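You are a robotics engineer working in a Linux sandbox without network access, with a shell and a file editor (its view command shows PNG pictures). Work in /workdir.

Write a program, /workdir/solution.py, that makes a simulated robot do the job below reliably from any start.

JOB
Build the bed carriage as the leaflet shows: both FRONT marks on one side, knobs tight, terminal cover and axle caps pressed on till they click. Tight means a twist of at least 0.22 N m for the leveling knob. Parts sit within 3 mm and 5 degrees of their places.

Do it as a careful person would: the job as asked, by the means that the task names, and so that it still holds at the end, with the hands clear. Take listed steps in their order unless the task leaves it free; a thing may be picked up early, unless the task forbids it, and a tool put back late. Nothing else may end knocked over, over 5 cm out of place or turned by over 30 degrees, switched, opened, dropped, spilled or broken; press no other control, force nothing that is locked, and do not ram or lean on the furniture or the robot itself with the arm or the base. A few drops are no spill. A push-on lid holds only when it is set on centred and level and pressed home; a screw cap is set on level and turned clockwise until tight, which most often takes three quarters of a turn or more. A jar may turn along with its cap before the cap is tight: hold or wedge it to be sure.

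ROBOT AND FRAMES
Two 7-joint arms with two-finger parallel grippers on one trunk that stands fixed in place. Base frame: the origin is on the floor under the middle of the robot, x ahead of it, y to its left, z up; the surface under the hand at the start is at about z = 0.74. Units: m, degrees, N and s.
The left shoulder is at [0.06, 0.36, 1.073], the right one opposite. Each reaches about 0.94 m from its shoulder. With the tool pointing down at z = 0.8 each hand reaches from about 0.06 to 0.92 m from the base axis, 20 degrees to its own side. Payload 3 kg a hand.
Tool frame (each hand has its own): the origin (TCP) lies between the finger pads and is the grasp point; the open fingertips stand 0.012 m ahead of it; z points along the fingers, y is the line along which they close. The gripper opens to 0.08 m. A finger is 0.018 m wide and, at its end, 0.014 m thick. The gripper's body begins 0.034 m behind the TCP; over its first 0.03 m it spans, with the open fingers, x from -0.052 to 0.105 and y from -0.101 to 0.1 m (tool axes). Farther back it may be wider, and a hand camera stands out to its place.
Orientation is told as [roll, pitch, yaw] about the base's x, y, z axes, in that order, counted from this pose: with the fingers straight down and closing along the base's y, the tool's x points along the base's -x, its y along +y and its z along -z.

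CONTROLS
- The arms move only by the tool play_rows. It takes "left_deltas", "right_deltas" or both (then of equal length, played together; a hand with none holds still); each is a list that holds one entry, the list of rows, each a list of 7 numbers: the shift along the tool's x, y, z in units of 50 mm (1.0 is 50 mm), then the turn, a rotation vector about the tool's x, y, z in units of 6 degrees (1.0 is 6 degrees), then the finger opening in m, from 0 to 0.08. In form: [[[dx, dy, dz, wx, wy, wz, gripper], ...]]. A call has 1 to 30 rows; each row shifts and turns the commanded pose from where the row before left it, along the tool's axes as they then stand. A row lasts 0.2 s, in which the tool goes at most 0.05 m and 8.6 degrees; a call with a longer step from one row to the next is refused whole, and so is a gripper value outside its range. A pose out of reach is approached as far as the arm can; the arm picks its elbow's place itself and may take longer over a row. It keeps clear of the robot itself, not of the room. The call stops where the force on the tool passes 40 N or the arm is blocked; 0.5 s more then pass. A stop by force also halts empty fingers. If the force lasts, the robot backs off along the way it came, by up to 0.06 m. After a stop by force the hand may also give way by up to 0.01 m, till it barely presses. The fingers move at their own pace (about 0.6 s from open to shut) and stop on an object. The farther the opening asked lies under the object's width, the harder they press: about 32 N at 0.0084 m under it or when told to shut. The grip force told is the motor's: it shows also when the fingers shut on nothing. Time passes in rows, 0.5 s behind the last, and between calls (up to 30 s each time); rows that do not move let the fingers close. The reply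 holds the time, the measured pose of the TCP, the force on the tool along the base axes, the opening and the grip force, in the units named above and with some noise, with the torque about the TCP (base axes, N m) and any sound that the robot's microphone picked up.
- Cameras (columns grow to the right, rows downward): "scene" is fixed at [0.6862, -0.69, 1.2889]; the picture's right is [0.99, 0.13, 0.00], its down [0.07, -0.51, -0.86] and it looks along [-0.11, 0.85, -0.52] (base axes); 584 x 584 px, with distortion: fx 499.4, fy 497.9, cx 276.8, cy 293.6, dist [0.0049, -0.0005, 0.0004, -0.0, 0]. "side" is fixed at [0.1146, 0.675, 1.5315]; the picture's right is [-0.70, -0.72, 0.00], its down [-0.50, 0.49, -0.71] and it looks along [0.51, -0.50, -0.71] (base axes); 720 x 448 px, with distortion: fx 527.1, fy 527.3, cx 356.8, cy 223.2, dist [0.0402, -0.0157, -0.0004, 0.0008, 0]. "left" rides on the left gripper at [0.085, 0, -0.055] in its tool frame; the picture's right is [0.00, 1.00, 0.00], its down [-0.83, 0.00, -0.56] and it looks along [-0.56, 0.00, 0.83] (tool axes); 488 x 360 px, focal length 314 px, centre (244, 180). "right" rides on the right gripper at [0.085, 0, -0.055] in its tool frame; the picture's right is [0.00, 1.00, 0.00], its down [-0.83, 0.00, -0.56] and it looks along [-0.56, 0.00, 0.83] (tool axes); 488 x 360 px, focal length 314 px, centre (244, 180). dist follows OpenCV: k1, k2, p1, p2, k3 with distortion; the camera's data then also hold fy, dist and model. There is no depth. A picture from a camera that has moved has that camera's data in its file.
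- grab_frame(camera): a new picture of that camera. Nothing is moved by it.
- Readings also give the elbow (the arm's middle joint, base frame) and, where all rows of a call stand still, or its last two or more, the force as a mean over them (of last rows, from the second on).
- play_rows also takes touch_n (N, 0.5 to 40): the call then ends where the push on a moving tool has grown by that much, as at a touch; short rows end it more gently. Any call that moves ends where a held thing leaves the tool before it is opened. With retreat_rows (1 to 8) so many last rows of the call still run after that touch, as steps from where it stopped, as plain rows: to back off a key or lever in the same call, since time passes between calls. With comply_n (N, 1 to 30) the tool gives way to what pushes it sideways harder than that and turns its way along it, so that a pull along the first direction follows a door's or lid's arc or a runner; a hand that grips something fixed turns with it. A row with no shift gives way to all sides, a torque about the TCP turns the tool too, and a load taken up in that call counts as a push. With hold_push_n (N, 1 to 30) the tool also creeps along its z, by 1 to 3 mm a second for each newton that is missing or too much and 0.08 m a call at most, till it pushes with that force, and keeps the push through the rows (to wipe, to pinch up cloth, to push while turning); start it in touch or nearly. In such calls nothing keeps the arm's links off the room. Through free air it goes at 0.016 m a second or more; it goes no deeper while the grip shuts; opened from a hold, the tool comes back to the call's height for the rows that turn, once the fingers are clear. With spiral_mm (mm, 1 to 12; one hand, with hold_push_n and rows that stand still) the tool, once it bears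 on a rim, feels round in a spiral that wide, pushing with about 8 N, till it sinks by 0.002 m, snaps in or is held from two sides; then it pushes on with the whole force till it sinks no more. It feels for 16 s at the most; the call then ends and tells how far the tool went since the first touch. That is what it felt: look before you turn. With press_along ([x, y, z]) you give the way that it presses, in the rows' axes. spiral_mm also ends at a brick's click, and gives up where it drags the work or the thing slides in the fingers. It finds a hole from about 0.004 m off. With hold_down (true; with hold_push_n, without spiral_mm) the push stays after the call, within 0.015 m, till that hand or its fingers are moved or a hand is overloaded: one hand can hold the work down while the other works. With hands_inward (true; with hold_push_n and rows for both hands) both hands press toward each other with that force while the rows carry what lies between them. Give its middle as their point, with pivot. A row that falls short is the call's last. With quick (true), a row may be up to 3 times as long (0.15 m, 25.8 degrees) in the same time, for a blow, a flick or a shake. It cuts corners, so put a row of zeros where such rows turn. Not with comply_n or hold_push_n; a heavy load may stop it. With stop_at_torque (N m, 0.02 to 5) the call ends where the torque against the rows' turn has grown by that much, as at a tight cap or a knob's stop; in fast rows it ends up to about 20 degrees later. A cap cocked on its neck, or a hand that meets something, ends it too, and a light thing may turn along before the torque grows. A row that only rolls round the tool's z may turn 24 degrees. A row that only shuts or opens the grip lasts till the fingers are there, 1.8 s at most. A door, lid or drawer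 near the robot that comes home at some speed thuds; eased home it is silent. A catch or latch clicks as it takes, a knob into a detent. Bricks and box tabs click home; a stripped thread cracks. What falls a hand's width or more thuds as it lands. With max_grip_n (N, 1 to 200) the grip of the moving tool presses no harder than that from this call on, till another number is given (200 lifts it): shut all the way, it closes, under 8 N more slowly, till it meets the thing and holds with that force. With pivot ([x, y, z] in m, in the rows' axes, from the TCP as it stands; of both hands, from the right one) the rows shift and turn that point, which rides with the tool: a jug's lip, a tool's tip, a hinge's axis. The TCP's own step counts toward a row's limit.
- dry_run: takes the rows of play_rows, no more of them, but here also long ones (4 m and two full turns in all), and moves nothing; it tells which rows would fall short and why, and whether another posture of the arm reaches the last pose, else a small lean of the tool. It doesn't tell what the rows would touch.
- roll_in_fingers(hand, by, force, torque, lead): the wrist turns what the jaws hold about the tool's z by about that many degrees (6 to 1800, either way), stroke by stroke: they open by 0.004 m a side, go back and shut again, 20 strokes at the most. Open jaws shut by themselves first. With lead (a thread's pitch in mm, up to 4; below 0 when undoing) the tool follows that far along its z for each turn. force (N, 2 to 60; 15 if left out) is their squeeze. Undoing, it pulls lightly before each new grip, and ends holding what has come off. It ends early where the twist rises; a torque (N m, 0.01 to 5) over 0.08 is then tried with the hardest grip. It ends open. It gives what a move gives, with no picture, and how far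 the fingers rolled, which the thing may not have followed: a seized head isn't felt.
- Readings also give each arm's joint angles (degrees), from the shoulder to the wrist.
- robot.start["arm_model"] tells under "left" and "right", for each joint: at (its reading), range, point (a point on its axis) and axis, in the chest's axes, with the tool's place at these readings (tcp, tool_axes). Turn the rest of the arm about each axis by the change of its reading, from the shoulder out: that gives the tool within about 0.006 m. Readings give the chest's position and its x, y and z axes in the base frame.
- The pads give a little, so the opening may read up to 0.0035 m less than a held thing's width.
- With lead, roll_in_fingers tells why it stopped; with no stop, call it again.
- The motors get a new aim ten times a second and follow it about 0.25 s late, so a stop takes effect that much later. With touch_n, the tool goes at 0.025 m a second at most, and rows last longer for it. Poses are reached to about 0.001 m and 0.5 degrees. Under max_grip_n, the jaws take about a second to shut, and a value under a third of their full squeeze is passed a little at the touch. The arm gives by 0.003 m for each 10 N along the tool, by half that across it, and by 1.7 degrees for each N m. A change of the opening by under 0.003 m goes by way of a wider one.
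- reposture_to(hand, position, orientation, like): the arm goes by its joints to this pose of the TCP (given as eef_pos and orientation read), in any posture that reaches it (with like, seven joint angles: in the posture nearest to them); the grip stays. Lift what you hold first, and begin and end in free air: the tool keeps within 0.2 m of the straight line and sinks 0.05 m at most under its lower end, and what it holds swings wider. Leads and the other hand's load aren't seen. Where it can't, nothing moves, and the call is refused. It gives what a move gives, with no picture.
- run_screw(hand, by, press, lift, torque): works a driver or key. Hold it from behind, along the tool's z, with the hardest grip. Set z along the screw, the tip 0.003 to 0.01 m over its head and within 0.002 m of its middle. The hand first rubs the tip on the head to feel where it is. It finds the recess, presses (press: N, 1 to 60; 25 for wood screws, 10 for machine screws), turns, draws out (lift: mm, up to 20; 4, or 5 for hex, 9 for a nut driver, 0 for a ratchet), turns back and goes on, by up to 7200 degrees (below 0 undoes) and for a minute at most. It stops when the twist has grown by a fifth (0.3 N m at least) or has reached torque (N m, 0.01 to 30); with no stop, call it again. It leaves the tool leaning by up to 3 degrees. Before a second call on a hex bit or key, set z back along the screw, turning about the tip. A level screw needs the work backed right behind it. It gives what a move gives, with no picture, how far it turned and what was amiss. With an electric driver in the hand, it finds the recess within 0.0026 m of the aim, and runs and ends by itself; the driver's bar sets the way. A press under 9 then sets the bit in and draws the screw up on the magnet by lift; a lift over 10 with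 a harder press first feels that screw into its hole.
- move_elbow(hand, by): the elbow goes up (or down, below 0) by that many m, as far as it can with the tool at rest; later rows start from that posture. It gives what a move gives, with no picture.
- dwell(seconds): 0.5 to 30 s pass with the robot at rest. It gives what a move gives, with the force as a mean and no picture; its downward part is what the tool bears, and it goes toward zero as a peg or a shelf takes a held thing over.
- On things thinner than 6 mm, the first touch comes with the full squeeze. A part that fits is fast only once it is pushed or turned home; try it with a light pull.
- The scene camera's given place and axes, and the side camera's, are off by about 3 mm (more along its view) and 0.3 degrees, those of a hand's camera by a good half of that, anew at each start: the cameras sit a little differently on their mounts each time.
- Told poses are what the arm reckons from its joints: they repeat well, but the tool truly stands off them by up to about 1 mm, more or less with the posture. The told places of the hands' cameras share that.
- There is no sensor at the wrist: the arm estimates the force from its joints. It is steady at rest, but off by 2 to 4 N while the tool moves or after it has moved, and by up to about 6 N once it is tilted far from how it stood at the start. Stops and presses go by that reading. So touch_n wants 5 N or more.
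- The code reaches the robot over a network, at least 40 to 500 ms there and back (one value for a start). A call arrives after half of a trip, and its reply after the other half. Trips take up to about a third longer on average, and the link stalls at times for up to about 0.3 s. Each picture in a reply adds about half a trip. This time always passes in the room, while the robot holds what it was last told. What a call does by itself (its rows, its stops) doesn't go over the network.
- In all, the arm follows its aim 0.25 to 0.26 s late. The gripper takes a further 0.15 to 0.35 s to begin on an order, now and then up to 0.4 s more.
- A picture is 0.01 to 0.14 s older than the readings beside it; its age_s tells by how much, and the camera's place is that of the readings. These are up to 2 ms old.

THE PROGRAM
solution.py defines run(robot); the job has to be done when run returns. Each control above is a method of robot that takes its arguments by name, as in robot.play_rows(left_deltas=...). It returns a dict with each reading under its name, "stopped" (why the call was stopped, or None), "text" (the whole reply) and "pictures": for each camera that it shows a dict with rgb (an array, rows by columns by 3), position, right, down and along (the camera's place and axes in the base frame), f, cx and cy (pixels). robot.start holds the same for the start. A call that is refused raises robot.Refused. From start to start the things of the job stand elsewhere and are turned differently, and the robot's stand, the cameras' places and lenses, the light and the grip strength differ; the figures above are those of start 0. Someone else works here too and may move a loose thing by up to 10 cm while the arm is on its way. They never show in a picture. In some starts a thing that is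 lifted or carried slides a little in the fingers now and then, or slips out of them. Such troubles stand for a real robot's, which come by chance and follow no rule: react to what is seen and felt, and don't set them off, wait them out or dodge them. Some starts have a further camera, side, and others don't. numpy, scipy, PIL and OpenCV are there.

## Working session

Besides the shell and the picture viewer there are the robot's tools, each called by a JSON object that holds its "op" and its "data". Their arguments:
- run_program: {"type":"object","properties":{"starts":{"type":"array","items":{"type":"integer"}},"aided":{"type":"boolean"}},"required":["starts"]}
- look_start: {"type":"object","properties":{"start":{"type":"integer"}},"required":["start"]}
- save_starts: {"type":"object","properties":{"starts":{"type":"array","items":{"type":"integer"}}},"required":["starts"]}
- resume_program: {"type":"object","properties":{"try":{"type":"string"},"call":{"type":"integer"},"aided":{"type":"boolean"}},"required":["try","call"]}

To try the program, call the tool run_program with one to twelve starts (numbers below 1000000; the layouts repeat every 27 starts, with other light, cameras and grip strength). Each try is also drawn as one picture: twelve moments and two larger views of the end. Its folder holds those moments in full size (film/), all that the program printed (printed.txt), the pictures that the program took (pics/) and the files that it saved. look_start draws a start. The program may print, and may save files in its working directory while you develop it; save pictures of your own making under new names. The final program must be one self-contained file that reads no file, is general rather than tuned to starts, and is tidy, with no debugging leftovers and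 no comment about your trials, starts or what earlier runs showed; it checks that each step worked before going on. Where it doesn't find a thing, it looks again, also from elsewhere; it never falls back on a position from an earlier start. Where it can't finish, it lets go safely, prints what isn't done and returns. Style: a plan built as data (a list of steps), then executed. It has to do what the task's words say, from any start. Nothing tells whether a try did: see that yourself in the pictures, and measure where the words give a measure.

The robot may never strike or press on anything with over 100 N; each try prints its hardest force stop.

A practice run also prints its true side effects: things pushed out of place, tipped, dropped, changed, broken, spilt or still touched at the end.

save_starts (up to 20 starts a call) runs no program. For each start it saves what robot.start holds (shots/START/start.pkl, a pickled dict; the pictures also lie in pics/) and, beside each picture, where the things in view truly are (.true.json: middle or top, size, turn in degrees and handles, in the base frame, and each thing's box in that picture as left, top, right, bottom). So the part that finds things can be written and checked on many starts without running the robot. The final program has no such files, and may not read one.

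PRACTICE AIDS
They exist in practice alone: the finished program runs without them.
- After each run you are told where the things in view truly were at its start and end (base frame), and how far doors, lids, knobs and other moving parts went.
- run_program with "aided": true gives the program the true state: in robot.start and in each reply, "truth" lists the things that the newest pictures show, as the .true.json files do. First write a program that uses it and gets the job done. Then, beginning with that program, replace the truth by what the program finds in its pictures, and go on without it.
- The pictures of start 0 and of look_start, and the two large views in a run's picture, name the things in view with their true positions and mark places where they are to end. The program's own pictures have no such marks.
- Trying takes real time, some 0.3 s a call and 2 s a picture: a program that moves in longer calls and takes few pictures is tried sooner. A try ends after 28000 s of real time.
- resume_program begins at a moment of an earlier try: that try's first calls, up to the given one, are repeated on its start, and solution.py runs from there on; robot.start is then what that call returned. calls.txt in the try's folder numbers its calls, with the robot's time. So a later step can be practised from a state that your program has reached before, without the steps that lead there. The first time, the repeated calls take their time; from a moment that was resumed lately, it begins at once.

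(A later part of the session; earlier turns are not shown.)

```bash
cd /workdir && cat src/a_base.py src/b_vision.py
```

```text
"""Builds the bed carriage in the order of its leaflet.

The hand cameras find the bed and the loose parts. For each step of PLAN a grasp is chosen that is in
reach and clear of everything at both ends; the part is picked, measured in the fingers, felt onto its
pin and checked in a new picture. Units: m, degrees and N, except where a number is scaled by MM.
"""
from copy import copy
from dataclasses import dataclass
from functools import cache, partial
from itertools import chain, product
from operator import itemgetter

import cv2
import numpy as np
from scipy.optimize import least_squares
from scipy.spatial.transform import Rotation

MM = 0.001
TABLE = 0.74
BED_TOP = TABLE + 13 * MM
UP = np.array([0.0, 0.0, 1.0])
OUTLOOKS = ((0.17, 10), (0.05, 25), (0.26, 0))      # for sweeps: the camera's distance before the bed, the tool's lean


class Setback(Exception):
    """A step did not go as meant."""


# ---------------------------------------------------------------- geometry

def turn(axes, degrees):
    return Rotation.from_euler(axes, degrees, degrees=True).as_matrix()


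def wrap(degrees, middle=0.0):
    return (degrees - middle + 180) % 360 - 180 + middle


class Pose:
    """A place with axes; called with points, it maps them from its own frame to the outer one."""

    def __init__(self, at=(0, 0, 0), axes=np.eye(3)):
        self.at, self.axes = np.array(at, float), axes

    def __call__(self, points):
        return np.asarray(points) @ self.axes.T + self.at

    def __mul__(self, inner):
        return Pose(self(inner.at), self.axes @ inner.axes)

    def local(self, points):
        return (np.asarray(points) - self.at) @ self.axes

    def inverse(self):
        return Pose(self.local(np.zeros(3)), self.axes.T)

    def shifted(self, by):
        return Pose(self.at + by, self.axes)

    def at_height(self, z):
        return Pose([*self.at[:2], z], self.axes)

    def turned(self, degrees, axis='z'):
        return Pose(self.at, self.axes @ turn(axis, degrees))


def apart(a, b):
    """The level distance between two points."""
    return float(np.hypot(*(np.asarray(a)[:2] - np.asarray(b)[:2])))


def heading(direction):
    return np.degrees(np.arctan2(direction[1], direction[0]))


def angle(a, b):
    """The angle between two directions."""
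    return np.degrees(np.arctan2(np.linalg.norm(np.cross(a, b)), a @ b))


def angle_between(a, b):
    """The turn from one pose to another."""
    return np.degrees(np.arccos(np.clip((np.sum(a.axes * b.axes) - 1) / 2, -1, 1)))


def rings(*radii_and_heights, centre=(0, 0), count=32):
    """Points on level circles, which are given in mm."""
    angles = np.linspace(0, 2 * np.pi, count, endpoint=False)
    return MM * np.vstack([np.c_[centre[0] + r * np.cos(angles), centre[1] + r * np.sin(angles), np.full(count, z)]
                           for r, z in radii_and_heights])


def patch(x0, x1, y0, y1, z, step=5):
    """Points all over a level rectangle, which is given in mm."""
    xs, ys = (np.linspace(a, b, int(np.ceil(abs(b - a) / step)) + 1) for a, b in ((x0, x1), (y0, y1)))
    return MM * np.array([(x, y, z) for x in xs for y in ys])


def rectangle(x, y):
    return [(x, y), (-x, y), (-x, -y), (x, -y)]


def mirrored(points):
    return np.vstack([points * [x, y, 1] for x in (1, -1) for y in (1, -1)])


# ---------------------------------------------------------------- the parts and their places

STUDS = [(62, 68), (62, -68), (-62, -68), (-62, 68)]
AXLES = [(27, 20), (0, -20), (-27, 20)]

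# The top surfaces of the fixtures. The bed's frame lies in its face, with FRONT toward -x.
BED_FACE = patch(-82, 82, -82, 82, 0, 7)
NEST = np.vstack([patch(-98, 98, -98, 98, -3, 7), BED_FACE, patch(62, 76, -12, 12, 9),
                  mirrored(patch(44, 90.5, 82.5, 90.5, 3)), mirrored(patch(82.5, 90.5, 44, 90.5, 3))]
                 + [rings((2.5, 34), centre=stud) for stud in STUDS])
STAND = np.vstack([patch(-80, 80, -60, 60, 4, 7), mirrored(patch(54, 70, 0, 55, 18))])
STAND_RAILS = 18 * MM
LEAFLET = patch(0, 297, -210, 210, 0, 10) @ turn('y', -56).T    # from the middle of its foot
PLATE_CORNERS = [(74, 80), (50, 80), (50, 27), (-50, 27), (-50, 80), (-74, 80),
                 (-74, -80), (-50, -80), (-50, -27), (50, -27), (50, -80), (74, -80)]
PLATE_BARS = [patch(50, 74, -80, 80, 4), patch(-74, -50, -80, 80, 4), patch(-54, 54, -27, 27, 4)]


@dataclass(frozen=True, eq=False)
class Kind:
    """A kind of part. Its frame lies in the middle of its underside; its numbers are in mm."""
    name: str
    solid: np.ndarray       # points on its surface
    colour: tuple           # the arguments of View.tint that single it out; None where it has no colour
    size: tuple             # its width along x and y where it is gripped, and the height of its middle
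    symmetry: int           # the turn that leaves it the same; 0 if it is round
    tips: tuple             # heights of the fingertips over its underside to choose from
    shifts: tuple           # how far off its middle it may be gripped
    squeeze: float
    entry: float            # how far it goes on from where it first meets its pin
    mark: float = None      # the radius at which its underside looks unlike its top; None if both are alike
    clicks: bool = False

    @property
    def middle(self):
        return self.size[2] * MM * UP

    @property
    def thickness(self):
        return np.ptp(self.solid, axis=0).min()

    @property
    def hull(self):
        """All that it may rest on: a knob stands on a hub that does not have its colour."""
        return np.vstack([self.solid, [0, 0, 0]])


COVER = Kind('terminal cover', np.vstack([patch(-10.3, 10.3, -15.3, 15.3, z) for z in (0, 13.8)]), (32, 70),
             (21, 31, 7), 180, tips=(3, 7), shifts=(4, 8, 12), squeeze=25, entry=9, mark=5, clicks=True)
SPACER = Kind('silicone spacer', rings((7.85, 0.3), (7.85, 17.7), (3, 18)), (10, 37),
              (16, 16, 9), 0, tips=(5.5, 10), shifts=(3, 6), squeeze=18, entry=34)
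PLATE = Kind('carriage plate', np.vstack(PLATE_BARS + [rings((2.5, 29), (5, 10), centre=axle) for axle in AXLES]), None,
             (148, 54, 2), 360, tips=(-7, -3, 0.7), shifts=(12, 24), squeeze=200, entry=16)
KNOB = Kind('leveling knob', rings((17.4, 4.6), (17.4, 13.8), (10, 14), (3, 14)), (200, 240, 0.2),
            (36, 36, 9.2), 0, tips=(3, 7), shifts=(3, 6), squeeze=30, entry=6, mark=4.5)
WHEEL = Kind('guide wheel', rings((9.7, 0), (12, 2.5), (12, 7.5), (9.7, 10), (3, 10)), None,
             (24, 24, 5), 0, tips=(2.5, 5), shifts=(3, 6), squeeze=25, entry=19)
CAP = Kind('axle cap', rings((6.8, 0), (6.8, 9.8), (3.6, 13.5)), (-25, 16),
           (14, 14, 6), 0, tips=(2.5, 5), shifts=(3, 6), squeeze=25, entry=8.5, mark=1, clicks=True)
SMALL_KINDS = (COVER, SPACER, KNOB, WHEEL, CAP)
GENTLE = 6              # the squeeze with which small parts are carried
THREAD = 5.5 * MM       # how far a knob runs down its stud until it is tight,
RUN_DOWN = 2200         # and about how far it turns for that


@dataclass(frozen=True)
class Step:
    action: str         # the method of Builder that carries it out
    kind: Kind = None
    seat: tuple = None  # mm in the bed's frame

    def __str__(self):
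        what = f'{self.kind.name} at {self.seat[:2]}' if self.seat else f'{self.kind.name}s' if self.kind else 'table'
        return f"{self.action.replace('_', ' ')} the {what}"


PLAN = ([Step('survey'), Step('mount', COVER, (69, 0, 0))]
        + [Step('mount', SPACER, (*stud, 0)) for stud in STUDS]
        + [Step('bring_in', kind) for kind in (KNOB, WHEEL, CAP)]
        + [Step('mount', PLATE, (0, 0, 18))]
        + [Step(action, KNOB, (*stud, 28)) for stud in STUDS for action in ('mount', 'tighten')]
        + [Step('mount', WHEEL, (*axle, 28)) for axle in AXLES]
        + [Step('mount', CAP, (*axle, 38.5)) for axle in AXLES])
MOUNTINGS = [step for step in PLAN if step.action == 'mount']


# ---------------------------------------------------------------- pictures

CAMERA = Pose([0.085, 0, -0.055], turn('y', -34.22) @ turn('z', 90))    # in the tool's frame

# Edges of the open pads in the tool's frame, each as start, end and the way to its dark side.
PAD_EDGES = MM * np.array([edge for s in (1, -1) for edge in (
    [[9, s * 49.3, 8], [9, s * 49.3, -3], [0, -s, 0]], [[7, s * 50.05, -4], [-7, s * 50.05, -4], [0, -s, 0]],
    [[9, s * 42, 9.15], [9, s * 46.5, 9.15], [0, 0, -1]], [[-9, s * 42, -5.4], [-9, s * 46.5, -5.4], [1, 0, 0]])])


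class View:
    """A picture with its camera's pose, and where known with the opening of the fingers and the pose of the bed."""

    def __init__(self, picture, mount=(0, 0, 0), gain=(1, 1, 1), opening=None, bed=None):
        self.rgb = picture['rgb'] * np.float32(gain)
        self.light = self.rgb.mean(axis=2)
        self.hsv = cv2.cvtColor(cv2.GaussianBlur(self.rgb, (0, 0), 0.6), cv2.COLOR_RGB2HSV)
        axes = np.array([picture['right'], picture['down'], picture['along']]).T
        self.eye = Pose(picture['position'], axes) * Pose(mount)
        self.focus, self.centre = picture['f'], np.array([picture['cx'], picture['cy']]) - 0.5
        self.opening, self.bed = opening, bed
        self.fields = {}

    def project(self, points):
        local = self.eye.local(points)
        return self.centre + self.focus * local[..., :2] / np.maximum(local[..., 2:], MM)

    def rays(self, pixels):
        return (np.asarray(pixels) - self.centre) / self.focus @ self.eye.axes[:, :2].T + self.eye.axes[:, 2]

    def onto(self, pixels, z):
        rays = self.rays(pixels)
        return self.eye.at + rays * (z - self.eye.at[2]) / np.minimum(rays[..., 2:], -MM)

    def sees(self, pixels):
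        seen = ((pixels > 2) & (pixels < np.array(self.light.shape[::-1]) - 3)).all(axis=-1)
        if self.opening is not None:
            seen &= (pixels[..., 1] < 256) | (abs(pixels[..., 0] - self.centre[0]) < 1500 * self.opening - 12)
        return seen

    def within(self, points):
        """Which pixels lie within the outline of these points."""
        inside = np.zeros(self.light.shape, np.uint8)
        pixels = self.project(points[self.eye.local(points)[:, 2] > 0.02])
        return cv2.fillConvexPoly(inside, cv2.convexHull(np.int32(pixels)), 1) if len(pixels) else inside

    def tint(self, first, last, pale=0.35):
        """How clearly each pixel has a hue between these two and is more than pale, from 0 to 1."""
        hue, saturation, value = cv2.split(self.hsv)
        return (((hue - first) % 360 < last - first) * np.clip(saturation / pale - 1, 0, 1)
                * np.minimum(saturation * value / 24, 1))

    def coolness(self):
        red, green, blue = cv2.split(cv2.GaussianBlur(self.rgb, (0, 0), 1))
        return (2 * blue - red - green) / (2 * blue + red + green + 1)

    def darkness(self):
        """Which pixels are as dark as the plate."""
        return self.hsv[..., 2] < 0.3 * np.median(self.hsv[..., 2])

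    def greyness(self):
        """From -1 where a pixel is as warm in colour as the table to 1 where it is white or grey; 0 on the plate."""
        coolness = self.coolness()
        return np.clip((coolness - np.median(coolness)) / 0.03 - 1, -1, 1) * ~self.darkness()

    def whiteness(self):
        """How clearly each pixel is light, and either over the bed or cooler in colour than the table near it."""
        width = int(0.08 * self.focus / (self.eye.at[2] - TABLE)) | 1
        plain = np.float32((self.hsv[..., 1] < 0.4) & (self.light > 0.48 * np.percentile(self.light, 85)))
        coolness = self.coolness()
        total, weight = (cv2.blur(image, (width, width)) for image in (plain * coolness, plain))
        over_bed = self.within(self.bed(patch(-95, 95, -95, 95, -3, 10))) if self.bed else 0
        return plain * np.clip((coolness - (total - 0.005) / (weight + 0.05)) / 0.04, over_bed, 1)

    def redness(self):
        """How clearly each pixel is red, and over the bed more strongly so than the bed is round it."""
        tint = self.tint(*CAP.colour)
        if self.bed is None:
            return tint
        scale = MM * self.focus / np.linalg.norm(self.eye.at - self.bed.at)
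        red, green, _ = cv2.split(cv2.GaussianBlur(self.rgb, (0, 0), 0.7 * scale))
        strength = np.maximum(red - 2 * green, 0) * tint
        total, weight = (cv2.blur(image, (int(40 * scale) | 1,) * 2) for image in (strength, tint))
        elsewhere = 1 - self.within(self.bed(BED_FACE))
        for bar in PLATE_BARS:
            elsewhere |= self.within(self.bed(bar + 18 * MM * UP))
        return tint * np.clip(3 * strength / (1.25 * total / (weight + 0.05) + 4) - 2.5, elsewhere, 1)

    def bareness(self):
        """Which pixels look like most of the picture, that is, like the table."""
        shades = np.log(cv2.blur(self.rgb, (5, 5)) + 1)
        shades -= np.median(shades, axis=(0, 1))
        return (np.ptp(shades, axis=2) < 0.12) & (abs(shades[..., 1]) < 0.45)

    def shade(self):
        return -2 * self.hsv[..., 2] / np.median(self.hsv[..., 2])

    def field(self, kind):
        """An image that is high on parts of this kind and falls off at their outline."""
        if kind not in self.fields:
            special = {PLATE: self.shade, WHEEL: self.whiteness, CAP: self.redness}
            self.fields[kind] = special[kind]() if kind in special else self.tint(*kind.colour)
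        return self.fields[kind]

    def filling(self, kind, pose):
        """How fully a small part's colour fills its outline at this pose, and how fully a border round it."""
        pixels = self.project(pose(kind.solid))
        corner, size = pixels.min(axis=0) - 6, np.int32(np.minimum(np.ptp(pixels, axis=0), 300)) + 13
        inside = np.zeros(size[::-1], np.float32)
        cv2.fillConvexPoly(inside, cv2.convexHull(np.int32(np.round(16 * (pixels - corner)))), 1, shift=4)
        window = corner + np.mgrid[:size[0], :size[1]].T
        seen, colour = self.sees(window), sample(self.field(kind), window) > 0.5
        return tuple((area * seen * colour).sum() / max((area * seen).sum(), 1)
                     for area in (inside, cv2.dilate(inside, None, iterations=5) - inside))

    def covers(self, points, pixel):
        """Whether the pixel lies within the hull of these points."""
        hull = cv2.convexHull(self.project(points).astype(np.float32))
        return cv2.pointPolygonTest(hull, tuple(map(float, pixel)), False) > 0


def sample(image, pixels):
    return cv2.remap(image, pixels.astype(np.float32), None, cv2.INTER_LINEAR, borderMode=cv2.BORDER_REPLICATE)


def edge_points(view, pose, edges, spacing):
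    """Points along straight edges (start, end, outward), with their outward normals in the picture."""
    rows = np.array([(a + t * (b - a), b - a, out) for a, b, out in edges
                     for t in np.linspace(0, 1, int(np.linalg.norm(b - a) / spacing) + 2)])
    points, along, outward = rows.transpose(1, 0, 2)
    pixels = view.project(pose(points))
    normals = (view.project(pose(points + MM * along)) - pixels)[:, ::-1] * [1, -1]
    normals /= np.linalg.norm(normals, axis=1, keepdims=True) + 1e-12
    side = ((view.project(pose(points + MM * outward)) - pixels) * normals).sum(axis=1, keepdims=True)
    return points, normals * np.sign(side)


def polygon_edges(corners):
    corners = MM * np.c_[corners, np.zeros(len(corners))]
    return [np.array([a + 0.06 * (b - a), b + 0.06 * (a - b), np.cross(b - a, UP)])
            for a, b in zip(corners, np.roll(corners, -1, axis=0))]


def bed_outline(view, pose):
    return edge_points(view, pose, polygon_edges(rectangle(81, 81)), 3 * MM)


def plate_outline(view, pose):
    """Of each side of the plate, the lower edge shows where the side faces the camera, else the upper."""
    eye, edges = pose.local(view.eye.at), polygon_edges(PLATE_CORNERS)
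    for edge in edges:
        edge[:2, 2] = 0 if (eye - edge[0]) @ edge[2] > 0 else 4 * MM
    return edge_points(view, pose, edges, 3 * MM)


def hull_outline(solid, view, pose):
    pixels = view.project(pose(solid))
    start = cv2.convexHull(pixels.astype(np.float32), returnPoints=False)[:, 0]
    end = np.roll(start, -1)
    lengths = np.linalg.norm(pixels[end] - pixels[start], axis=1)
    marks = (np.arange(48) + 0.5) / 48 * lengths.sum()
    side = np.searchsorted(lengths.cumsum(), marks)
    rest = ((lengths.cumsum()[side] - marks) / lengths[side])[:, None]
    normals = (pixels[end] - pixels[start])[side, ::-1] * [1, -1] / lengths[side, None]
    return solid[start[side]] * rest + solid[end[side]] * (1 - rest), normals


def fit(sights, outline, guess, spread, reaches=(8, 4, 2), least=0.2):
    """Moves a pose until its outline lies on the edges in some (view, field) pairs.

    spread tells how far the guess may be off: mm along and degrees about its own axes, 0 for not at all.
    Returns the pose and the share of the visible outline that lies on an edge.
    """
    spread = np.array(spread, float)
    free = spread > 0

    def posed(x):
        change = np.zeros(6)
        change[free] = x * spread[free]
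        return guess * Pose(change[:3] * MM, Rotation.from_rotvec(change[3:], degrees=True).as_matrix())

    def misses(x):
        pose = posed(x)
        return np.concatenate([((view.project(pose(points)) - edge) * normals).sum(axis=1)
                               for view, points, edge, normals in matches] + [x])

    x = np.zeros(free.sum())
    for reach in reaches:
        matches, visible, offsets = [], 0, np.arange(-reach, reach + 0.1, 0.25)
        for view, field in sights:
            points, normals = outline(view, posed(x))
            pixels = view.project(posed(x)(points))
            probes = pixels[:, None] + offsets[:, None] * normals[:, None]
            drop = sum(np.sign(k) * sample(field, probes - k * normals[:, None]) for k in (1.5, 0.75, -0.75, -1.5)) / 2
            best = drop.argmax(axis=1)
            good = view.sees(pixels) & (drop.max(axis=1) > least) & (best > 0) & (best < len(offsets) - 1)
            visible += view.sees(pixels).sum()
            matches.append((view, points[good], probes[good, best[good]], normals[good]))
        x = least_squares(misses, x, loss='cauchy', f_scale=max(0.7, reach / 4), xtol=1e-3, ftol=1e-4).x
    return posed(x), (abs(misses(x)[:-len(x)]) < 1.3).sum() / max(visible, 24)


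def calibrate(picture):
    """A hand camera's offset on its mount and its white balance, from the open fingers in its picture."""
    view = View(picture)
    view.eye = CAMERA
    pads, _ = fit([(view, np.log(view.light + 20))], lambda v, pose: edge_points(v, pose, PAD_EDGES, 0.5 * MM),
                  Pose(), (3, 3, 3, 0, 0, 0), (14, 8, 3, 2), 0.15)
    white = np.median(np.vstack([view.rgb[330:345, 25:45], view.rgb[330:345, -45:-25]]), axis=(0, 1))
    return -pads.at @ CAMERA.axes, white.mean() / white


def level_grid(centre, half_x, half_y, z, step):
    x, y = np.meshgrid(np.arange(-half_x, half_x, step), np.arange(-half_y, half_y, step), indexing='ij')
    return np.stack([centre[0] + x, centre[1] + y, np.full(x.shape, z)], axis=-1)


def from_above(views, field_of, grid):
    """The mean of a field over the views that show each point of a level grid; 0 where none does."""
    total, count = np.zeros(grid.shape[:2], np.float32), np.zeros(grid.shape[:2], np.float32)
    for view in views:
        pixels = view.project(grid)
        total += view.sees(pixels) * sample(np.float32(field_of(view)), pixels)
        count += view.sees(pixels)
    return total / np.maximum(count, 1)


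def match_shape(evidence, grid, corners, yaws):
    """Where a polygon (mm) best covers positive evidence and has negative evidence round it."""
    step = grid[1, 0, 0] - grid[0, 0, 0]
    half = int((np.linalg.norm(corners, axis=1).max() + 16) * MM / step)
    results = []
    for yaw in yaws:
        inside = np.zeros((2 * half + 1,) * 2, np.float32)
        polygon = half + np.array(corners) @ turn('z', yaw)[:2, :2].T * MM / step
        cv2.fillPoly(inside, [np.int32(np.round(16 * polygon[:, ::-1]))], 1, shift=4)
        border = cv2.dilate(inside, None, iterations=int(12 * MM / step)) - inside
        scores = cv2.filter2D(evidence, -1, inside / inside.sum() - border / border.sum(),
                              borderType=cv2.BORDER_CONSTANT) / 2
        best = np.unravel_index(scores.argmax(), scores.shape)
        results.append((Pose(grid[best], turn('z', yaw)), scores[best]))
    return max(results, key=itemgetter(1))


def lettered_side(views, pose, yaws, lettering):
    """The pose, turned by the one of these yaws that puts white letters where FRONT is printed."""
    def whiteness(yaw):
        spots = [(view, view.project(pose.turned(yaw)(lettering))) for view in views]
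        levels = np.concatenate([sample(view.rgb.min(axis=2), pixels[None])[0][view.sees(pixels)]
                                 for view, pixels in spots])
        return np.percentile(levels, 80) if len(levels) > 20 else 45
    return pose.turned(max(yaws, key=whiteness))


def spot_bed(views):
    """Roughly where the red bed lies in its green nest, or None."""
    grid = level_grid((0.7, 0), 0.4, 0.5, BED_TOP, 4 * MM)
    evidence = from_above(views, lambda view: view.tint(-25, 12) - 2 * view.tint(85, 160), grid)
    pose, score = match_shape(evidence, grid, rectangle(81, 81), range(-45, 45, 5))
    return pose if score > 0.35 else None


def fit_bed(views, guess, spread, reaches=(8, 4, 2)):
    sights = [(view, np.clip(view.rgb[..., 0] - view.rgb[..., 1], 0, None) / 80) for view in views]
    return fit(sights, bed_outline, guess, spread, reaches)


def fit_plate(views, guess, spread=(15, 15, 12, 6, 6, 6), reaches=(12, 8, 4, 2, 2)):
    sights = [(view, view.field(PLATE)) for view in views]
    pose, share = fit(sights, plate_outline, guess, spread, reaches, 0.3)
    if pose.at[2] > TABLE + 2 * MM:
        return pose, share
    flat = Pose(pose.at, turn('z', heading(pose.axes[:, 0]))).at_height(TABLE)
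    return fit(sights, plate_outline, flat, (4, 4, 0, 0, 0, 2), least=0.3)


def find_plate(views, around):
    """The pose of the loose plate, or None."""
    grids = [level_grid(around, 0.3, 0.72, TABLE + height * MM, 3 * MM) for height in (8, 20, 32, 46)]
    rough, score = max((match_shape(from_above(views, lambda view: 2.0 * view.darkness() - 1, grid), grid,
                                    PLATE_CORNERS, range(0, 180, 6)) for grid in grids), key=itemgetter(1))
    if score < 0.3:
        return None
    views = sorted(views, key=lambda view: apart(view.eye.at, rough.at))[:3]
    pose, share = max((fit_plate(views, rough.shifted(-PLATE.middle).turned(tilt, axis))
                       for tilt, axis in [(0, 'x'), *product((12, -12), 'xy')]), key=itemgetter(1))
    return lettered_side(views, pose, (0, 180), patch(-65, -59, -16, 16, 4, 1)) if share > 0.5 else None


def find_stand(views, around):
    """The pose of the grey stand, which the plate may partly hide, or None."""
    grid = level_grid(around - (0.04, 0, 0), 0.15, 0.55, TABLE + 8 * MM, 2 * MM)
    pose, score = match_shape(from_above(views, View.greyness, grid), grid, rectangle(79, 59), range(-90, 90, 3))
    return pose.at_height(TABLE) if score > 0.3 else None


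def find_leaflet(views, around):
    """The pose of the leaflet that leans behind the work, or None."""
    grid = level_grid(around + (0.22, 0, 0), 0.13, 0.55, TABLE, 3 * MM)
    strip, score = match_shape(from_above(views, View.greyness, grid), grid, rectangle(15, 210), range(-30, 31, 2))
    edges = MM * np.array([[(0, -205, 0), (0, 205, 0), (0, 0, -1)]]
                          + [[(3, y, 5), (34, y, 50), (0, y, 0)] for y in (210, -210)])
    pose, share = fit([(view, view.greyness()) for view in views], lambda v, p: edge_points(v, p, edges, 4 * MM),
                      strip * Pose([-15 * MM, 0, 0]), (10, 20, 0, 0, 0, 3), (20, 10, 4, 2), 0.4)
    return pose if score > 0.1 and share > 0.3 else None


def lobes(blot):
    """The middle pixels of the pieces into which a patch falls at its necks, as it does where two parts touch."""
    contours, _ = cv2.findContours(blot, cv2.RETR_EXTERNAL, cv2.CHAIN_APPROX_NONE)
    depth = cv2.distanceTransform(cv2.fillPoly(blot, contours, 1), cv2.DIST_L2, cv2.DIST_MASK_PRECISE)
    depth /= depth.max()

    def pieces(level):
        _, labels, _, middles = cv2.connectedComponentsWithStats(np.uint8(depth > level))
        return list(middles[np.unique(labels[depth > level + 0.06])])

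    return max(map(pieces, np.arange(0.2, 0.93, 0.02)), key=len)


def spot_patches(view, kind, masks):
    """The middle pixels of the patches that have about the colour and size of such a part, outside some hulls."""
    shown = np.uint8(view.field(kind) > 0.5)
    for points in masks:
        shown &= 1 - view.within(points)
    width = int(3 * MM * view.focus / (view.eye.at[2] - TABLE)) | 1
    shown = cv2.morphologyEx(shown, cv2.MORPH_OPEN, np.ones((width, width)))
    count, labels, stats, middles = cv2.connectedComponentsWithStats(shown)
    patches = []
    for label in range(1, count):
        left, top, across, down, area = stats[label]
        outline = view.project(view.onto(middles[label], TABLE) + kind.solid).astype(np.float32)
        size = area / max(cv2.contourArea(cv2.convexHull(outline)), 1)
        corners = np.array([(left, top), (left, top + down), (left + across, top + down)])
        if 0.22 < size < 6 and view.sees(corners).all():
            patches += lobes(np.uint8(labels == label)) if size > 1.2 else [middles[label]]
    return patches


def fit_small(views, kind, guess, across, up=0, tilt=0):
    """Like fit, for a small part; the figure that it returns also tells how well the part's colour fills it."""
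    lie = Pose(-guess.axes @ kind.middle, guess.axes)
    yaw = 20 if kind.symmetry or abs(guess.axes[2, 2]) < 0.99 else 0
    middle, share = fit([(view, view.field(kind)) for view in views], partial(hull_outline, lie(kind.solid)),
                        Pose(guess(kind.middle)), (across, across, up, tilt, tilt, yaw))
    return middle * lie, (share + np.mean([np.subtract(*view.filling(kind, middle * lie)) for view in views])) / 2


def flutes(view, knob):
    """How the 20 flutes round a knob's top stand, as a complex number that turns once for each flute."""
    knob, _ = fit_small([view], KNOB, knob, 1.5, 3)
    pixels = np.array([view.project(knob(rings((radius, 13.6), count=240))) for radius in np.arange(15.5, 19.6, 0.25)])
    blue = sample(view.rgb[..., 2] - view.rgb[..., 0], pixels)
    rim = blue.mean(axis=0) / max(np.median(blue[0]), 1)
    ripple = (rim - np.mean([np.roll(rim, k) for k in range(-6, 6)], axis=0)) * view.sees(pixels[-1])
    return np.fft.fft(ripple)[20] / len(ripple)


def underside_shows(view, kind, pose):
    """From 1 where the part's underside is seen as it should be at this pose to -1 where its top is; else 0."""
    facing = 1 - angle(-pose.axes[:, 2], view.eye.at - pose.at) / 80
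    if kind.mark is None or facing <= 0:
        return 0.0
    mark, body = (view.project(pose(points))[None] for points in (rings((kind.mark, 0)), kind.solid * (0.85, 0.85, 1)))
    value = view.hsv[..., 2]
    dark = sample(value, mark) < 0.65 * np.percentile(sample(value, body), 70)
    unlike = dark | (sample(view.field(kind), mark) < 0.5)
    return min(1.0, 3 * facing) * (2 * unlike.mean() - 1)


def triangulate(views, patches, near):
    """The point near another on which patches of several views agree best, and the views that show it."""
    points = np.array([view.onto(pixel, TABLE + height * MM) for view, pixels in zip(views, patches)
                       for pixel in pixels for height in range(4, 66)]).reshape(-1, 3)
    if not len(points):
        return near, []
    misses = np.array([np.linalg.norm(view.project(points)[:, None] - np.reshape(pixels, (-1, 2)), axis=2)
                       .min(axis=1, initial=14) for view, pixels in zip(views, patches)])
    best = (misses.sum(axis=0) + np.hypot(*(points - near)[:, :2].T) / (5 * MM)).argmin()
    return points[best], [view for view, miss in zip(views, misses[:, best]) if miss < 14]


def make_out(views, patches, kind, near):
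    """The pose of a small part that lies anyhow near a point, from the patches in several views; or None."""
    middle, views = triangulate(views, patches, near)
    if len(views) < 2:
        return None

    def placed(yaw, tilt, spin):
        axes = turn('ZYZ', [yaw, tilt, spin])
        return Pose(middle - axes @ kind.middle, axes)

    def judge(pose, quality):
        return quality + 0.3 * np.mean([underside_shows(view, kind, pose) for view in views])

    results = []
    for tilt in (0, 35, 90, 145, 180)[:3 if kind.mark is None else 5]:
        guesses = [placed(yaw, tilt, spin) for yaw in range(0, 360 if tilt % 180 or kind.symmetry else 1, 20)
                   for spin in range(0, kind.symmetry or 1, 90)]
        guesses.sort(key=lambda pose: -judge(pose, np.mean([np.subtract(*view.filling(kind, pose)) for view in views])))
        for guess in guesses[:4]:
            rests = tilt % 90 == 0
            pose, quality = fit_small(views, kind, guess, 5, 5, 0 if rests else 15)
            results.append((judge(pose, quality) + rests * (0.1 if kind.colour else 0.2), quality, pose))
    _, quality, pose = max(results, key=itemgetter(0))
    over_table = pose(kind.hull)[:, 2].min() - TABLE
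    return pose.shifted(-over_table * (abs(over_table) < 3 * MM) * UP) if quality > 0.48 else None
```

```bash
cd /workdir && cat src/c_world.py; cat src/d_hand.py | head -230
```

```text
# ---------------------------------------------------------------- what lies where

@dataclass(eq=False)
class Thing:
    kind: Kind
    pose: Pose
    known: bool = True          # how it lies has been made out
    distance: float = np.inf    # from the nearest camera that showed it well
    trusted: bool = False       # it has been seen from several sides, and no hand has gone for it since

    @property
    def middle(self):
        return self.pose(self.kind.middle)

    @property
    def tilt(self):
        return angle(self.pose.axes[:, 2], UP)

    @property
    def upright(self):
        return self.tilt < (40 if self.kind is PLATE else 8)

    def points(self, scale=1.0):
        return self.pose(self.kind.middle + scale * (self.kind.solid - self.kind.middle))


class Bench:
    """What is known of the table: the fixtures, the loose parts and those already mounted."""

    def __init__(self, bed):
        self.bed = bed
        self.stand = None
        self.leaflet = None
        self.grid = level_grid(bed.at, 0.3, 0.66, TABLE, 0.015)
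        self.bare = np.zeros(self.grid.shape[:2], np.uint8)     # which of its points have been seen as bare table
        self.loose = []
        self.mounted = {}           # by their seats

    def seat(self, step):
        return self.bed * Pose(MM * np.array(step.seat))

    def parts(self, kind):
        return [thing for thing in self.loose if thing.kind is kind]

    def wanted(self, kind):
        """How many parts of this kind are still to be mounted."""
        return sum(step.kind is kind and step.seat not in self.mounted for step in MOUNTINGS)

    def finished(self):
        """The bench as it will be once the carriage is built."""
        bench = copy(self)
        bench.loose, bench.mounted = [], {step.seat: Thing(step.kind, self.seat(step)) for step in MOUNTINGS}
        return bench

    def lacks(self, kind):
        return sum(thing.known for thing in self.parts(kind)) < self.wanted(kind)

    def doubtful(self, kind):
        """What may be the parts of a small kind that are missing, the likeliest first."""
        if kind is PLATE or not self.lacks(kind):
            return []
        return sorted((thing for thing in self.parts(kind) if not thing.known),
                      key=lambda thing: (thing.distance, apart(thing.pose.at, self.bed.at)))

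    def tall_things(self):
        return self.leaflet.shifted([-4 * MM, 0, 0])(LEAFLET) if self.leaflet else np.zeros((0, 3))

    def obstacles(self, but=None):
        """Points on and under all that a hand has to keep clear of."""
        things = [thing for thing in self.loose + list(self.mounted.values())
                  if thing is not but and (thing.kind is not WHEEL or thing.distance < np.inf)]
        tops = np.vstack([self.bed(NEST), self.tall_things()] + ([self.stand(STAND)] if self.stand else [])
                         + [thing.points() for thing in things])
        below = np.vstack([tops[::2] - depth * MM * UP for depth in (18, 36, 54)])
        return np.vstack([tops, below[below[:, 2] > BED_TOP + 3 * MM]])

    def is_uncovered(self, thing):
        """Whether a thing can be lifted without taking the plate along."""
        over = [plate.points() - thing.middle for plate in self.parts(PLATE) if plate is not thing]
        return not any(((np.hypot(*points[:, :2].T) < (thing.kind.size[0] / 2 + 2) * MM) & (points[:, 2] > 0)).any()
                       for points in over)

    def way_out(self, thing):
        """The least level shift that brings a small thing out from under what is mounted."""
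        over = np.vstack([np.zeros((0, 3))] + [other.points() for other in self.mounted.values()]) - thing.middle
        over = over[over[:, 2] > thing.kind.middle[2], :2]
        radius = np.hypot(*(thing.points() - thing.middle)[:, :2].T).max()
        shifts = sorted(level_grid((0, 0), 30 * MM, 30 * MM, 0, 3 * MM).reshape(-1, 3), key=np.linalg.norm)
        clear = (shift for shift in shifts if np.hypot(*(over - shift[:2]).T).min(initial=1) > radius + MM)
        return next(clear, shifts[0]).round(4) * (thing.kind is not PLATE)

    def patches(self, view, kind):
        """The middle pixels of what may be loose parts of a small kind."""
        masks = [thing.points(1.3) for thing in self.mounted.values() if thing.kind is kind]
        masks += [self.leaflet(LEAFLET)] if self.leaflet else []
        if kind in (WHEEL, CAP) and not (self.mounted and self.lacks(kind)):
            masks.append(self.bed(1.03 * BED_FACE))
        masks += [self.stand(STAND)] if kind is WHEEL and self.stand else []
        return [pixel for pixel in spot_patches(view, kind, masks)
                if (abs(view.onto(pixel, TABLE) - self.bed.at)[:2] < (0.34, 0.66)).all()]

    def take_stock(self, views):
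        """Brings all loose parts up to date from a sweep, and returns those that it shows well."""
        self.bare |= from_above(views, View.bareness, self.grid) > 0.5
        self.loose = [thing for thing in self.loose if thing.known and thing.kind is not PLATE]
        plate = find_plate(views, self.bed.at) if self.wanted(PLATE) else None
        seen = [Thing(PLATE, plate)] if plate else []
        self.loose += seen
        seen += [thing for view in views for thing in self.notice(view)]
        for thing in self.loose:
            thing.known &= thing in seen
        return seen

    def notice(self, view):
        """Brings the small loose parts up to date from a picture, and returns those that it shows well."""
        seen = []
        for kind in filter(self.wanted, SMALL_KINDS):
            missed = self.parts(kind)
            for pixel in self.patches(view, kind):
                thing = next((thing for thing in missed if view.covers(thing.points(1.2), pixel)), None)
                if thing:
                    missed.remove(thing)
                else:
                    thing = Thing(kind, Pose(view.onto(pixel, TABLE + kind.middle[2]) - kind.middle), known=False)
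                    self.loose.append(thing)
                if self.update(thing, view):
                    seen.append(thing)
            complete = not self.doubtful(kind)
            for thing in self.parts(kind):
                if thing in missed and self.shows(view, thing) or complete and thing.distance == np.inf:
                    self.loose.remove(thing)
        return seen

    @staticmethod
    def update(thing, view):
        """Corrects a thing's place from a picture; returns whether the picture shows it as it is thought to lie."""
        if thing.kind is PLATE:
            thing.pose, share = fit_plate([view], thing.pose, (4, 4, 2, 1, 1, 2))
            return share > 0.55
        yaws = range(0, 1 if thing.known else thing.kind.symmetry or 1, 45)
        fits = [fit_small([view], thing.kind, thing.pose.turned(yaw), 7) for yaw in yaws]
        pose, quality = max(fits, key=itemgetter(1))
        distance = np.linalg.norm(pose.at - view.eye.at)
        if quality > 0.5 and distance < max(thing.distance, 0.23):
            thing.pose, thing.distance = pose, distance
        return quality > (0.5 if thing.upright else 0.35)

    def shows(self, view, thing):
        """Whether this thing would have to be seen in a picture."""
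        blinds = [self.bed(NEST)] + [other.points() for other in self.parts(PLATE) + list(self.mounted.values())]
        return (np.linalg.norm(thing.pose.at - view.eye.at) < 0.2 and view.sees(view.project(thing.points(1.4))).all()
                and not any(view.covers(points, view.project(thing.middle)) for points in blinds))

    def free_places(self, thing, near):
        """Poses at which a part can be set down upright with room round it, the nearest to a point first."""
        obstacles = self.obstacles(but=thing)
        places = []
        if thing.kind is PLATE and self.stand:
            others = np.vstack([self.bed(NEST)] + [other.points() for other in self.loose if other is not thing])
            for y, yaw in product((0, 20, -20, 35), (0, 180)):
                place = (self.stand * Pose([0, y * MM, STAND_RAILS])).turned(yaw)
                if (abs(place.local(others)[:, :2]) > (0.09, 0.095)).any(axis=1).all():
                    places.append(place)
        room, cells = ((0.095, 0.1), 13) if thing.kind is PLATE else ((0.045, 0.045), 7)
        table = cv2.morphologyEx(self.bare, cv2.MORPH_CLOSE, np.ones((5, 5)))
        table = cv2.erode(table, np.ones((cells, cells)), borderType=cv2.BORDER_CONSTANT, borderValue=0)
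        for at in sorted(self.grid[table > 0], key=lambda at: apart(at, near)):
            place = Pose(at, self.bed.axes)
            if (all(apart(at, other.at) > 0.03 for other in places)
                    and (abs(place.local(obstacles)[:, :2]) > room).any(axis=1).all()):
                places.append(place)
                if len(places) >= 16:
                    break
        return places


# ---------------------------------------------------------------- the hands

DOWN = np.diag([-1.0, 1.0, -1.0])
CRUISE = TABLE + 0.095      # height of the TCP at which a hand and its load pass over the work
UPPER_ARM, FOREARM = 0.327, 0.393
STRETCH = 0.716             # the farthest that a wrist gets from its shoulder
ROOM = 2.5 * MM             # the least room that a hand needs beside it
PLAY = 9 * MM               # how much wider than a part the fingers open round it


def tool_axes(yaw=0.0, lean=0.0):
    """The tool pointing down; a positive lean lifts its camera's side."""
    return turn('xyz', [0, lean, yaw]) @ DOWN


def gripper_boxes(inner, outer):
    """The half of the gripper at y > 0, as (low, high) corners; its pad sweeps between two openings."""
    near, far = inner / MM / 2, outer / MM / 2
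    return MM * np.array([
        [(-9, near, -4), (9, far + 14, 12)], [(-10, near, -14), (10, far + 21, -4)],    # pad, slanted shank
        [(-11, near, -36), (11, far + 29, -14)], [(-22, -1, -55), (22, 102, -34)],      # finger's root, palm
        [(-33, -1, -110), (33, 105, -55)], [(-55, -1, -280), (55, 95, -107)],           # housing, wrist
        [(-53, -1, -80), (-30, 30, -41)], [(30, -1, -95), (107, 25, -45)]])             # sensor, camera


def room_around(tool, boxes, obstacles):
    """The gap between the gripper at this pose and the nearest obstacle. Less of it is needed below than beside."""
    heights = (boxes * (1, 0, 1) * tool.axes[2]).min(axis=1).sum(axis=1) - boxes[:, 1, 1] * abs(tool.axes[2, 1])
    if tool.at[2] + heights.min() < TABLE:
        return -1.0
    local = tool.local(obstacles - 2 * MM * UP)
    local[:, 1] = abs(local[:, 1])
    local = local[(local < (0.12, 0.12, 0.025)).all(axis=1) & (local[:, 0] > -0.07)][:, None]
    return np.maximum(boxes[:, 0] - local, local - boxes[:, 1]).max(axis=2).min(initial=0.012)


class Hand:
    """One arm with its gripper and camera."""

    def __init__(self, robot, side):
        self.robot, self.side = robot, side
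        self.sign = 1 if side == 'left' else -1
        self.shoulder = np.array([0.06, 0.36 * self.sign, 1.073])
        self.rest = Pose([0.645, 0.5 * self.sign, 1.0], DOWN)
        self.mount, self.gain = calibrate(robot.start['pictures'][side])
        self.read(robot.start)
        self.aim, self.gap = self.pose, 0.08    # the commanded pose and opening
        self.load = None                        # the thing in its fingers, posed in the tool's frame
        self.heard_click = False
        self.mishaps = []                       # poses at which something went wrong

    @property
    def resting(self):
        return np.linalg.norm(self.aim.at - self.rest.at) < 0.01

    @property
    def wound(self):
        """How far the upper arm has rolled from its place with the elbow on top."""
        return abs(self.joints[2])

    def read(self, reply):
        self.pose = Pose(reply[f'{self.side}_eef_pos'], turn('xyz', reply[f'{self.side}_orientation']) @ DOWN)
        self.opening, self.joints = reply[f'{self.side}_opening'], reply[f'{self.side}_joint angles']
        self.text = reply.get('text', '')

    def look(self, bed=None):
        picture = self.robot.grab_frame(camera=self.side)['pictures'][self.side]
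        return View(picture, self.mount, self.gain, self.opening, bed)

    def bearing(self, at):
        return heading(at - self.shoulder)

    def angles(self, pose):
        """Roll, pitch and yaw, with the yaw counted the way that the wrist gets there."""
        x, y, z = (pose.axes @ DOWN).T
        roll, pitch, yaw = np.degrees([np.arctan2(y[2], z[2]), -np.arcsin(x[2]), np.arctan2(x[1], x[0])])
        return np.array([roll, pitch, wrap(yaw, self.bearing(pose.at) - 45 * self.sign)])

    def twist(self, pose):
        return (self.angles(pose)[2] - self.bearing(pose.at)) * self.sign

    def stretch(self, pose):
        wrist = pose.local(self.shoulder) + (0, 0, 0.207)
        return np.hypot(wrist[2], np.hypot(*wrist[:2]) - 0.088)

    def wrist(self, pose):
        """The angles of the last two joints at this pose, with the elbow on top."""
        along = pose.axes[:, 2]
        forearm = flange = pose.at - 0.207 * along - self.shoulder
        for _ in range(3):
            outward = forearm - forearm @ along * along
            outward *= np.sign(outward[:2] @ flange[:2] + 1e-9) / (np.linalg.norm(outward) + 1e-9)
            centre = flange - 0.088 * outward
            span, level = np.linalg.norm(centre), np.hypot(*centre[:2])
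            bent = np.arccos(min((span ** 2 + FOREARM ** 2 - UPPER_ARM ** 2) / (2 * span * FOREARM), 1))
            slope = np.arctan2(centre[2], level) - bent - np.radians(12)
            forearm = np.append(centre[:2] / level * np.cos(slope), np.sin(slope))
        return (heading([forearm @ along, forearm @ outward]),
                wrap(heading(-outward @ pose.axes) * self.sign, self.twist(pose)))

    def reaches(self, pose):
        if self.stretch(pose) > STRETCH or pose.at[1] * self.sign < -0.24 or not -205 <= self.twist(pose) <= 92:
            return False
        bend, roll = self.wrist(pose)
        return bend > -20 and -205 <= roll <= 100

    def effort(self, pose):
        """How awkward a pose is for this arm, how much of a turn it takes to get there, and how it did there."""
        mishaps = sum(apart(pose.at, other.at) < 0.02 and angle_between(pose, other) < 20 for other in self.mishaps)
        return (abs(self.twist(pose)) / 120 + abs(self.angles(pose)[2] - self.angles(self.aim)[2]) / 400
                + max(0, self.stretch(pose) - 0.7) / 0.008 + max(0, 15 - self.wrist(pose)[0]) / 8 + 2 * mishaps)

    def path(self, poses, pace=0.045):
        """The poses, a row apart, from the commanded one through these."""
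        result = []
        for a, b in zip([self.aim] + poses, poses):
            start, change = self.angles(a), self.angles(b) - self.angles(a)
            count = int(np.ceil(max(np.linalg.norm(b.at - a.at) / pace, np.linalg.norm(change) / 7.5) - 1e-6))
            result += [Pose(a.at + (b.at - a.at) * k / count, turn('xyz', start + change * k / count) @ DOWN)
                       for k in range(1, count + 1)]
        return result

    def rows(self, poses, gap=None, pace=0.045):
        """Rows through these poses, which count as commanded from here on."""
        self.gap = self.gap if gap is None else gap
        rows = []
        for pose in self.path(poses, pace):
            step = self.aim.inverse() * pose
            rows.append([*step.at / 0.05, *Rotation.from_matrix(step.axes).as_rotvec(degrees=True) / 6, self.gap])
            self.aim = pose
        return rows

    def play(self, rows, **options):
        """Plays rows and returns why they were stopped, if they were."""
        for first in range(0, len(rows), 30):
            batch = np.array(rows[first:first + 30], float).tolist()
            reply = self.robot.play_rows(**{f'{self.side}_deltas': [batch]}, **options)
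            self.read(reply)
            self.heard_click |= 'snap' in self.text or 'click' in self.text
            if reply['stopped'] or 'hold_push_n' in options:
                self.aim = self.pose
            if self.load and ('left the tool' in self.text or self.opening < 5 * MM):
                kind, self.load, self.aim = self.load.kind, None, self.pose
                raise Setback(f'the {kind.name} left the fingers')
            if reply['stopped']:
                return reply['stopped']
        return None

    def move(self, rows):
        """Plays rows through free air, and makes up for what the tool then stands off its aim."""
        goal = self.aim
        stopped = self.play(rows)
        if not stopped and self.is_off(goal, 1):
            self.aim = self.pose
            stopped = self.play(self.rows([goal], pace=0.025))
        if stopped or self.is_off(goal, 2):
            self.mishaps.append(goal)
            raise Setback(f"the {self.side} hand did not get to its place: {stopped or 'out of reach'}")
        self.aim = goal.shifted(0.3 * (self.pose.at - goal.at))

    def is_off(self, pose, slack):
        return np.linalg.norm(pose.at - self.pose.at) > slack * 2.5 * MM or angle_between(pose, self.pose) > slack * 1.5

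    def unwind(self):
        """At rest, gets the arm back into its plain posture."""
        self.robot.move_elbow(hand=self.side, by=0.3)
        self.read(self.robot.reposture_to(hand=self.side, position=self.rest.at.tolist(), orientation=[0, 0, 0],
                                          like=[-13, 13, 0, 114, 0, 53, -13]))
        self.aim = self.rest

    def feel(self, poses, force, pace):
        """Moves slowly through these poses; returns whether a touch ended it."""
        return bool(self.play(self.rows(poses, pace=pace), touch_n=force))

    def search(self, force, spiral):
        """Presses down and feels round for a pin; returns whether the held part is caught on one."""
        self.play([[0] * 6 + [self.gap]] * 3, hold_push_n=force, spiral_mm=spiral,
                  press_along=(-UP @ self.aim.axes).tolist())
        return 'held from two sides' in self.text

    def shut(self, force):
        self.gap = 0
        self.play([[0] * 7], max_grip_n=force)

    def let_go(self, gap=None):
        self.gap, self.load = gap or min(self.opening + PLAY, 0.08), None
        self.play([[0] * 6 + [self.gap]])


# ---------------------------------------------------------------- choosing grasps

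@dataclass(frozen=True)
class Grip:
    """A way to hold an upright part. The tool leans about the line along which its fingers close."""
    kind: Kind
    yaw: float
    lean: float
    shift: float
    tip: float

    @property
    def width(self):
        return self.kind.size[self.yaw % 180 == 0] * MM

    @property
    def cost(self):
        return (abs(self.lean) / 8 + abs(self.shift) / self.kind.size[0] * 7 + self.kind.tips.index(self.tip) / 2
                + (self.yaw == 90))

    def tools(self, part, yaws):
        """The tool's poses for a part at this pose, turned by each of these yaws."""
        height = self.tip + 12 * np.cos(np.radians(self.lean)) + 9 * abs(np.sin(np.radians(self.lean)))
        hold = Pose([self.shift * MM, 0, height * MM], tool_axes(0, self.lean))
        return [part.turned(self.yaw + yaw) * hold for yaw in yaws]


def grips_for(kind):
    yaws = {0: (0,), 180: (0, 90), 360: (0, 180)}[kind.symmetry]
    shifts = [0] + [sign * shift for shift in kind.shifts for sign in (1, -1)]
    leans = (0, -10, 10, -15, 15, -20, 20, 25, 30, 35, 40, 45)
    return sorted((Grip(kind, *choice) for choice in product(yaws, leans, shifts, kind.tips)),
                  key=lambda grip: grip.cost)


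@dataclass
class Transfer:
    """How one hand takes a thing elsewhere: the width that it grips, and the tool's poses at both ends."""
    hand: Hand
```

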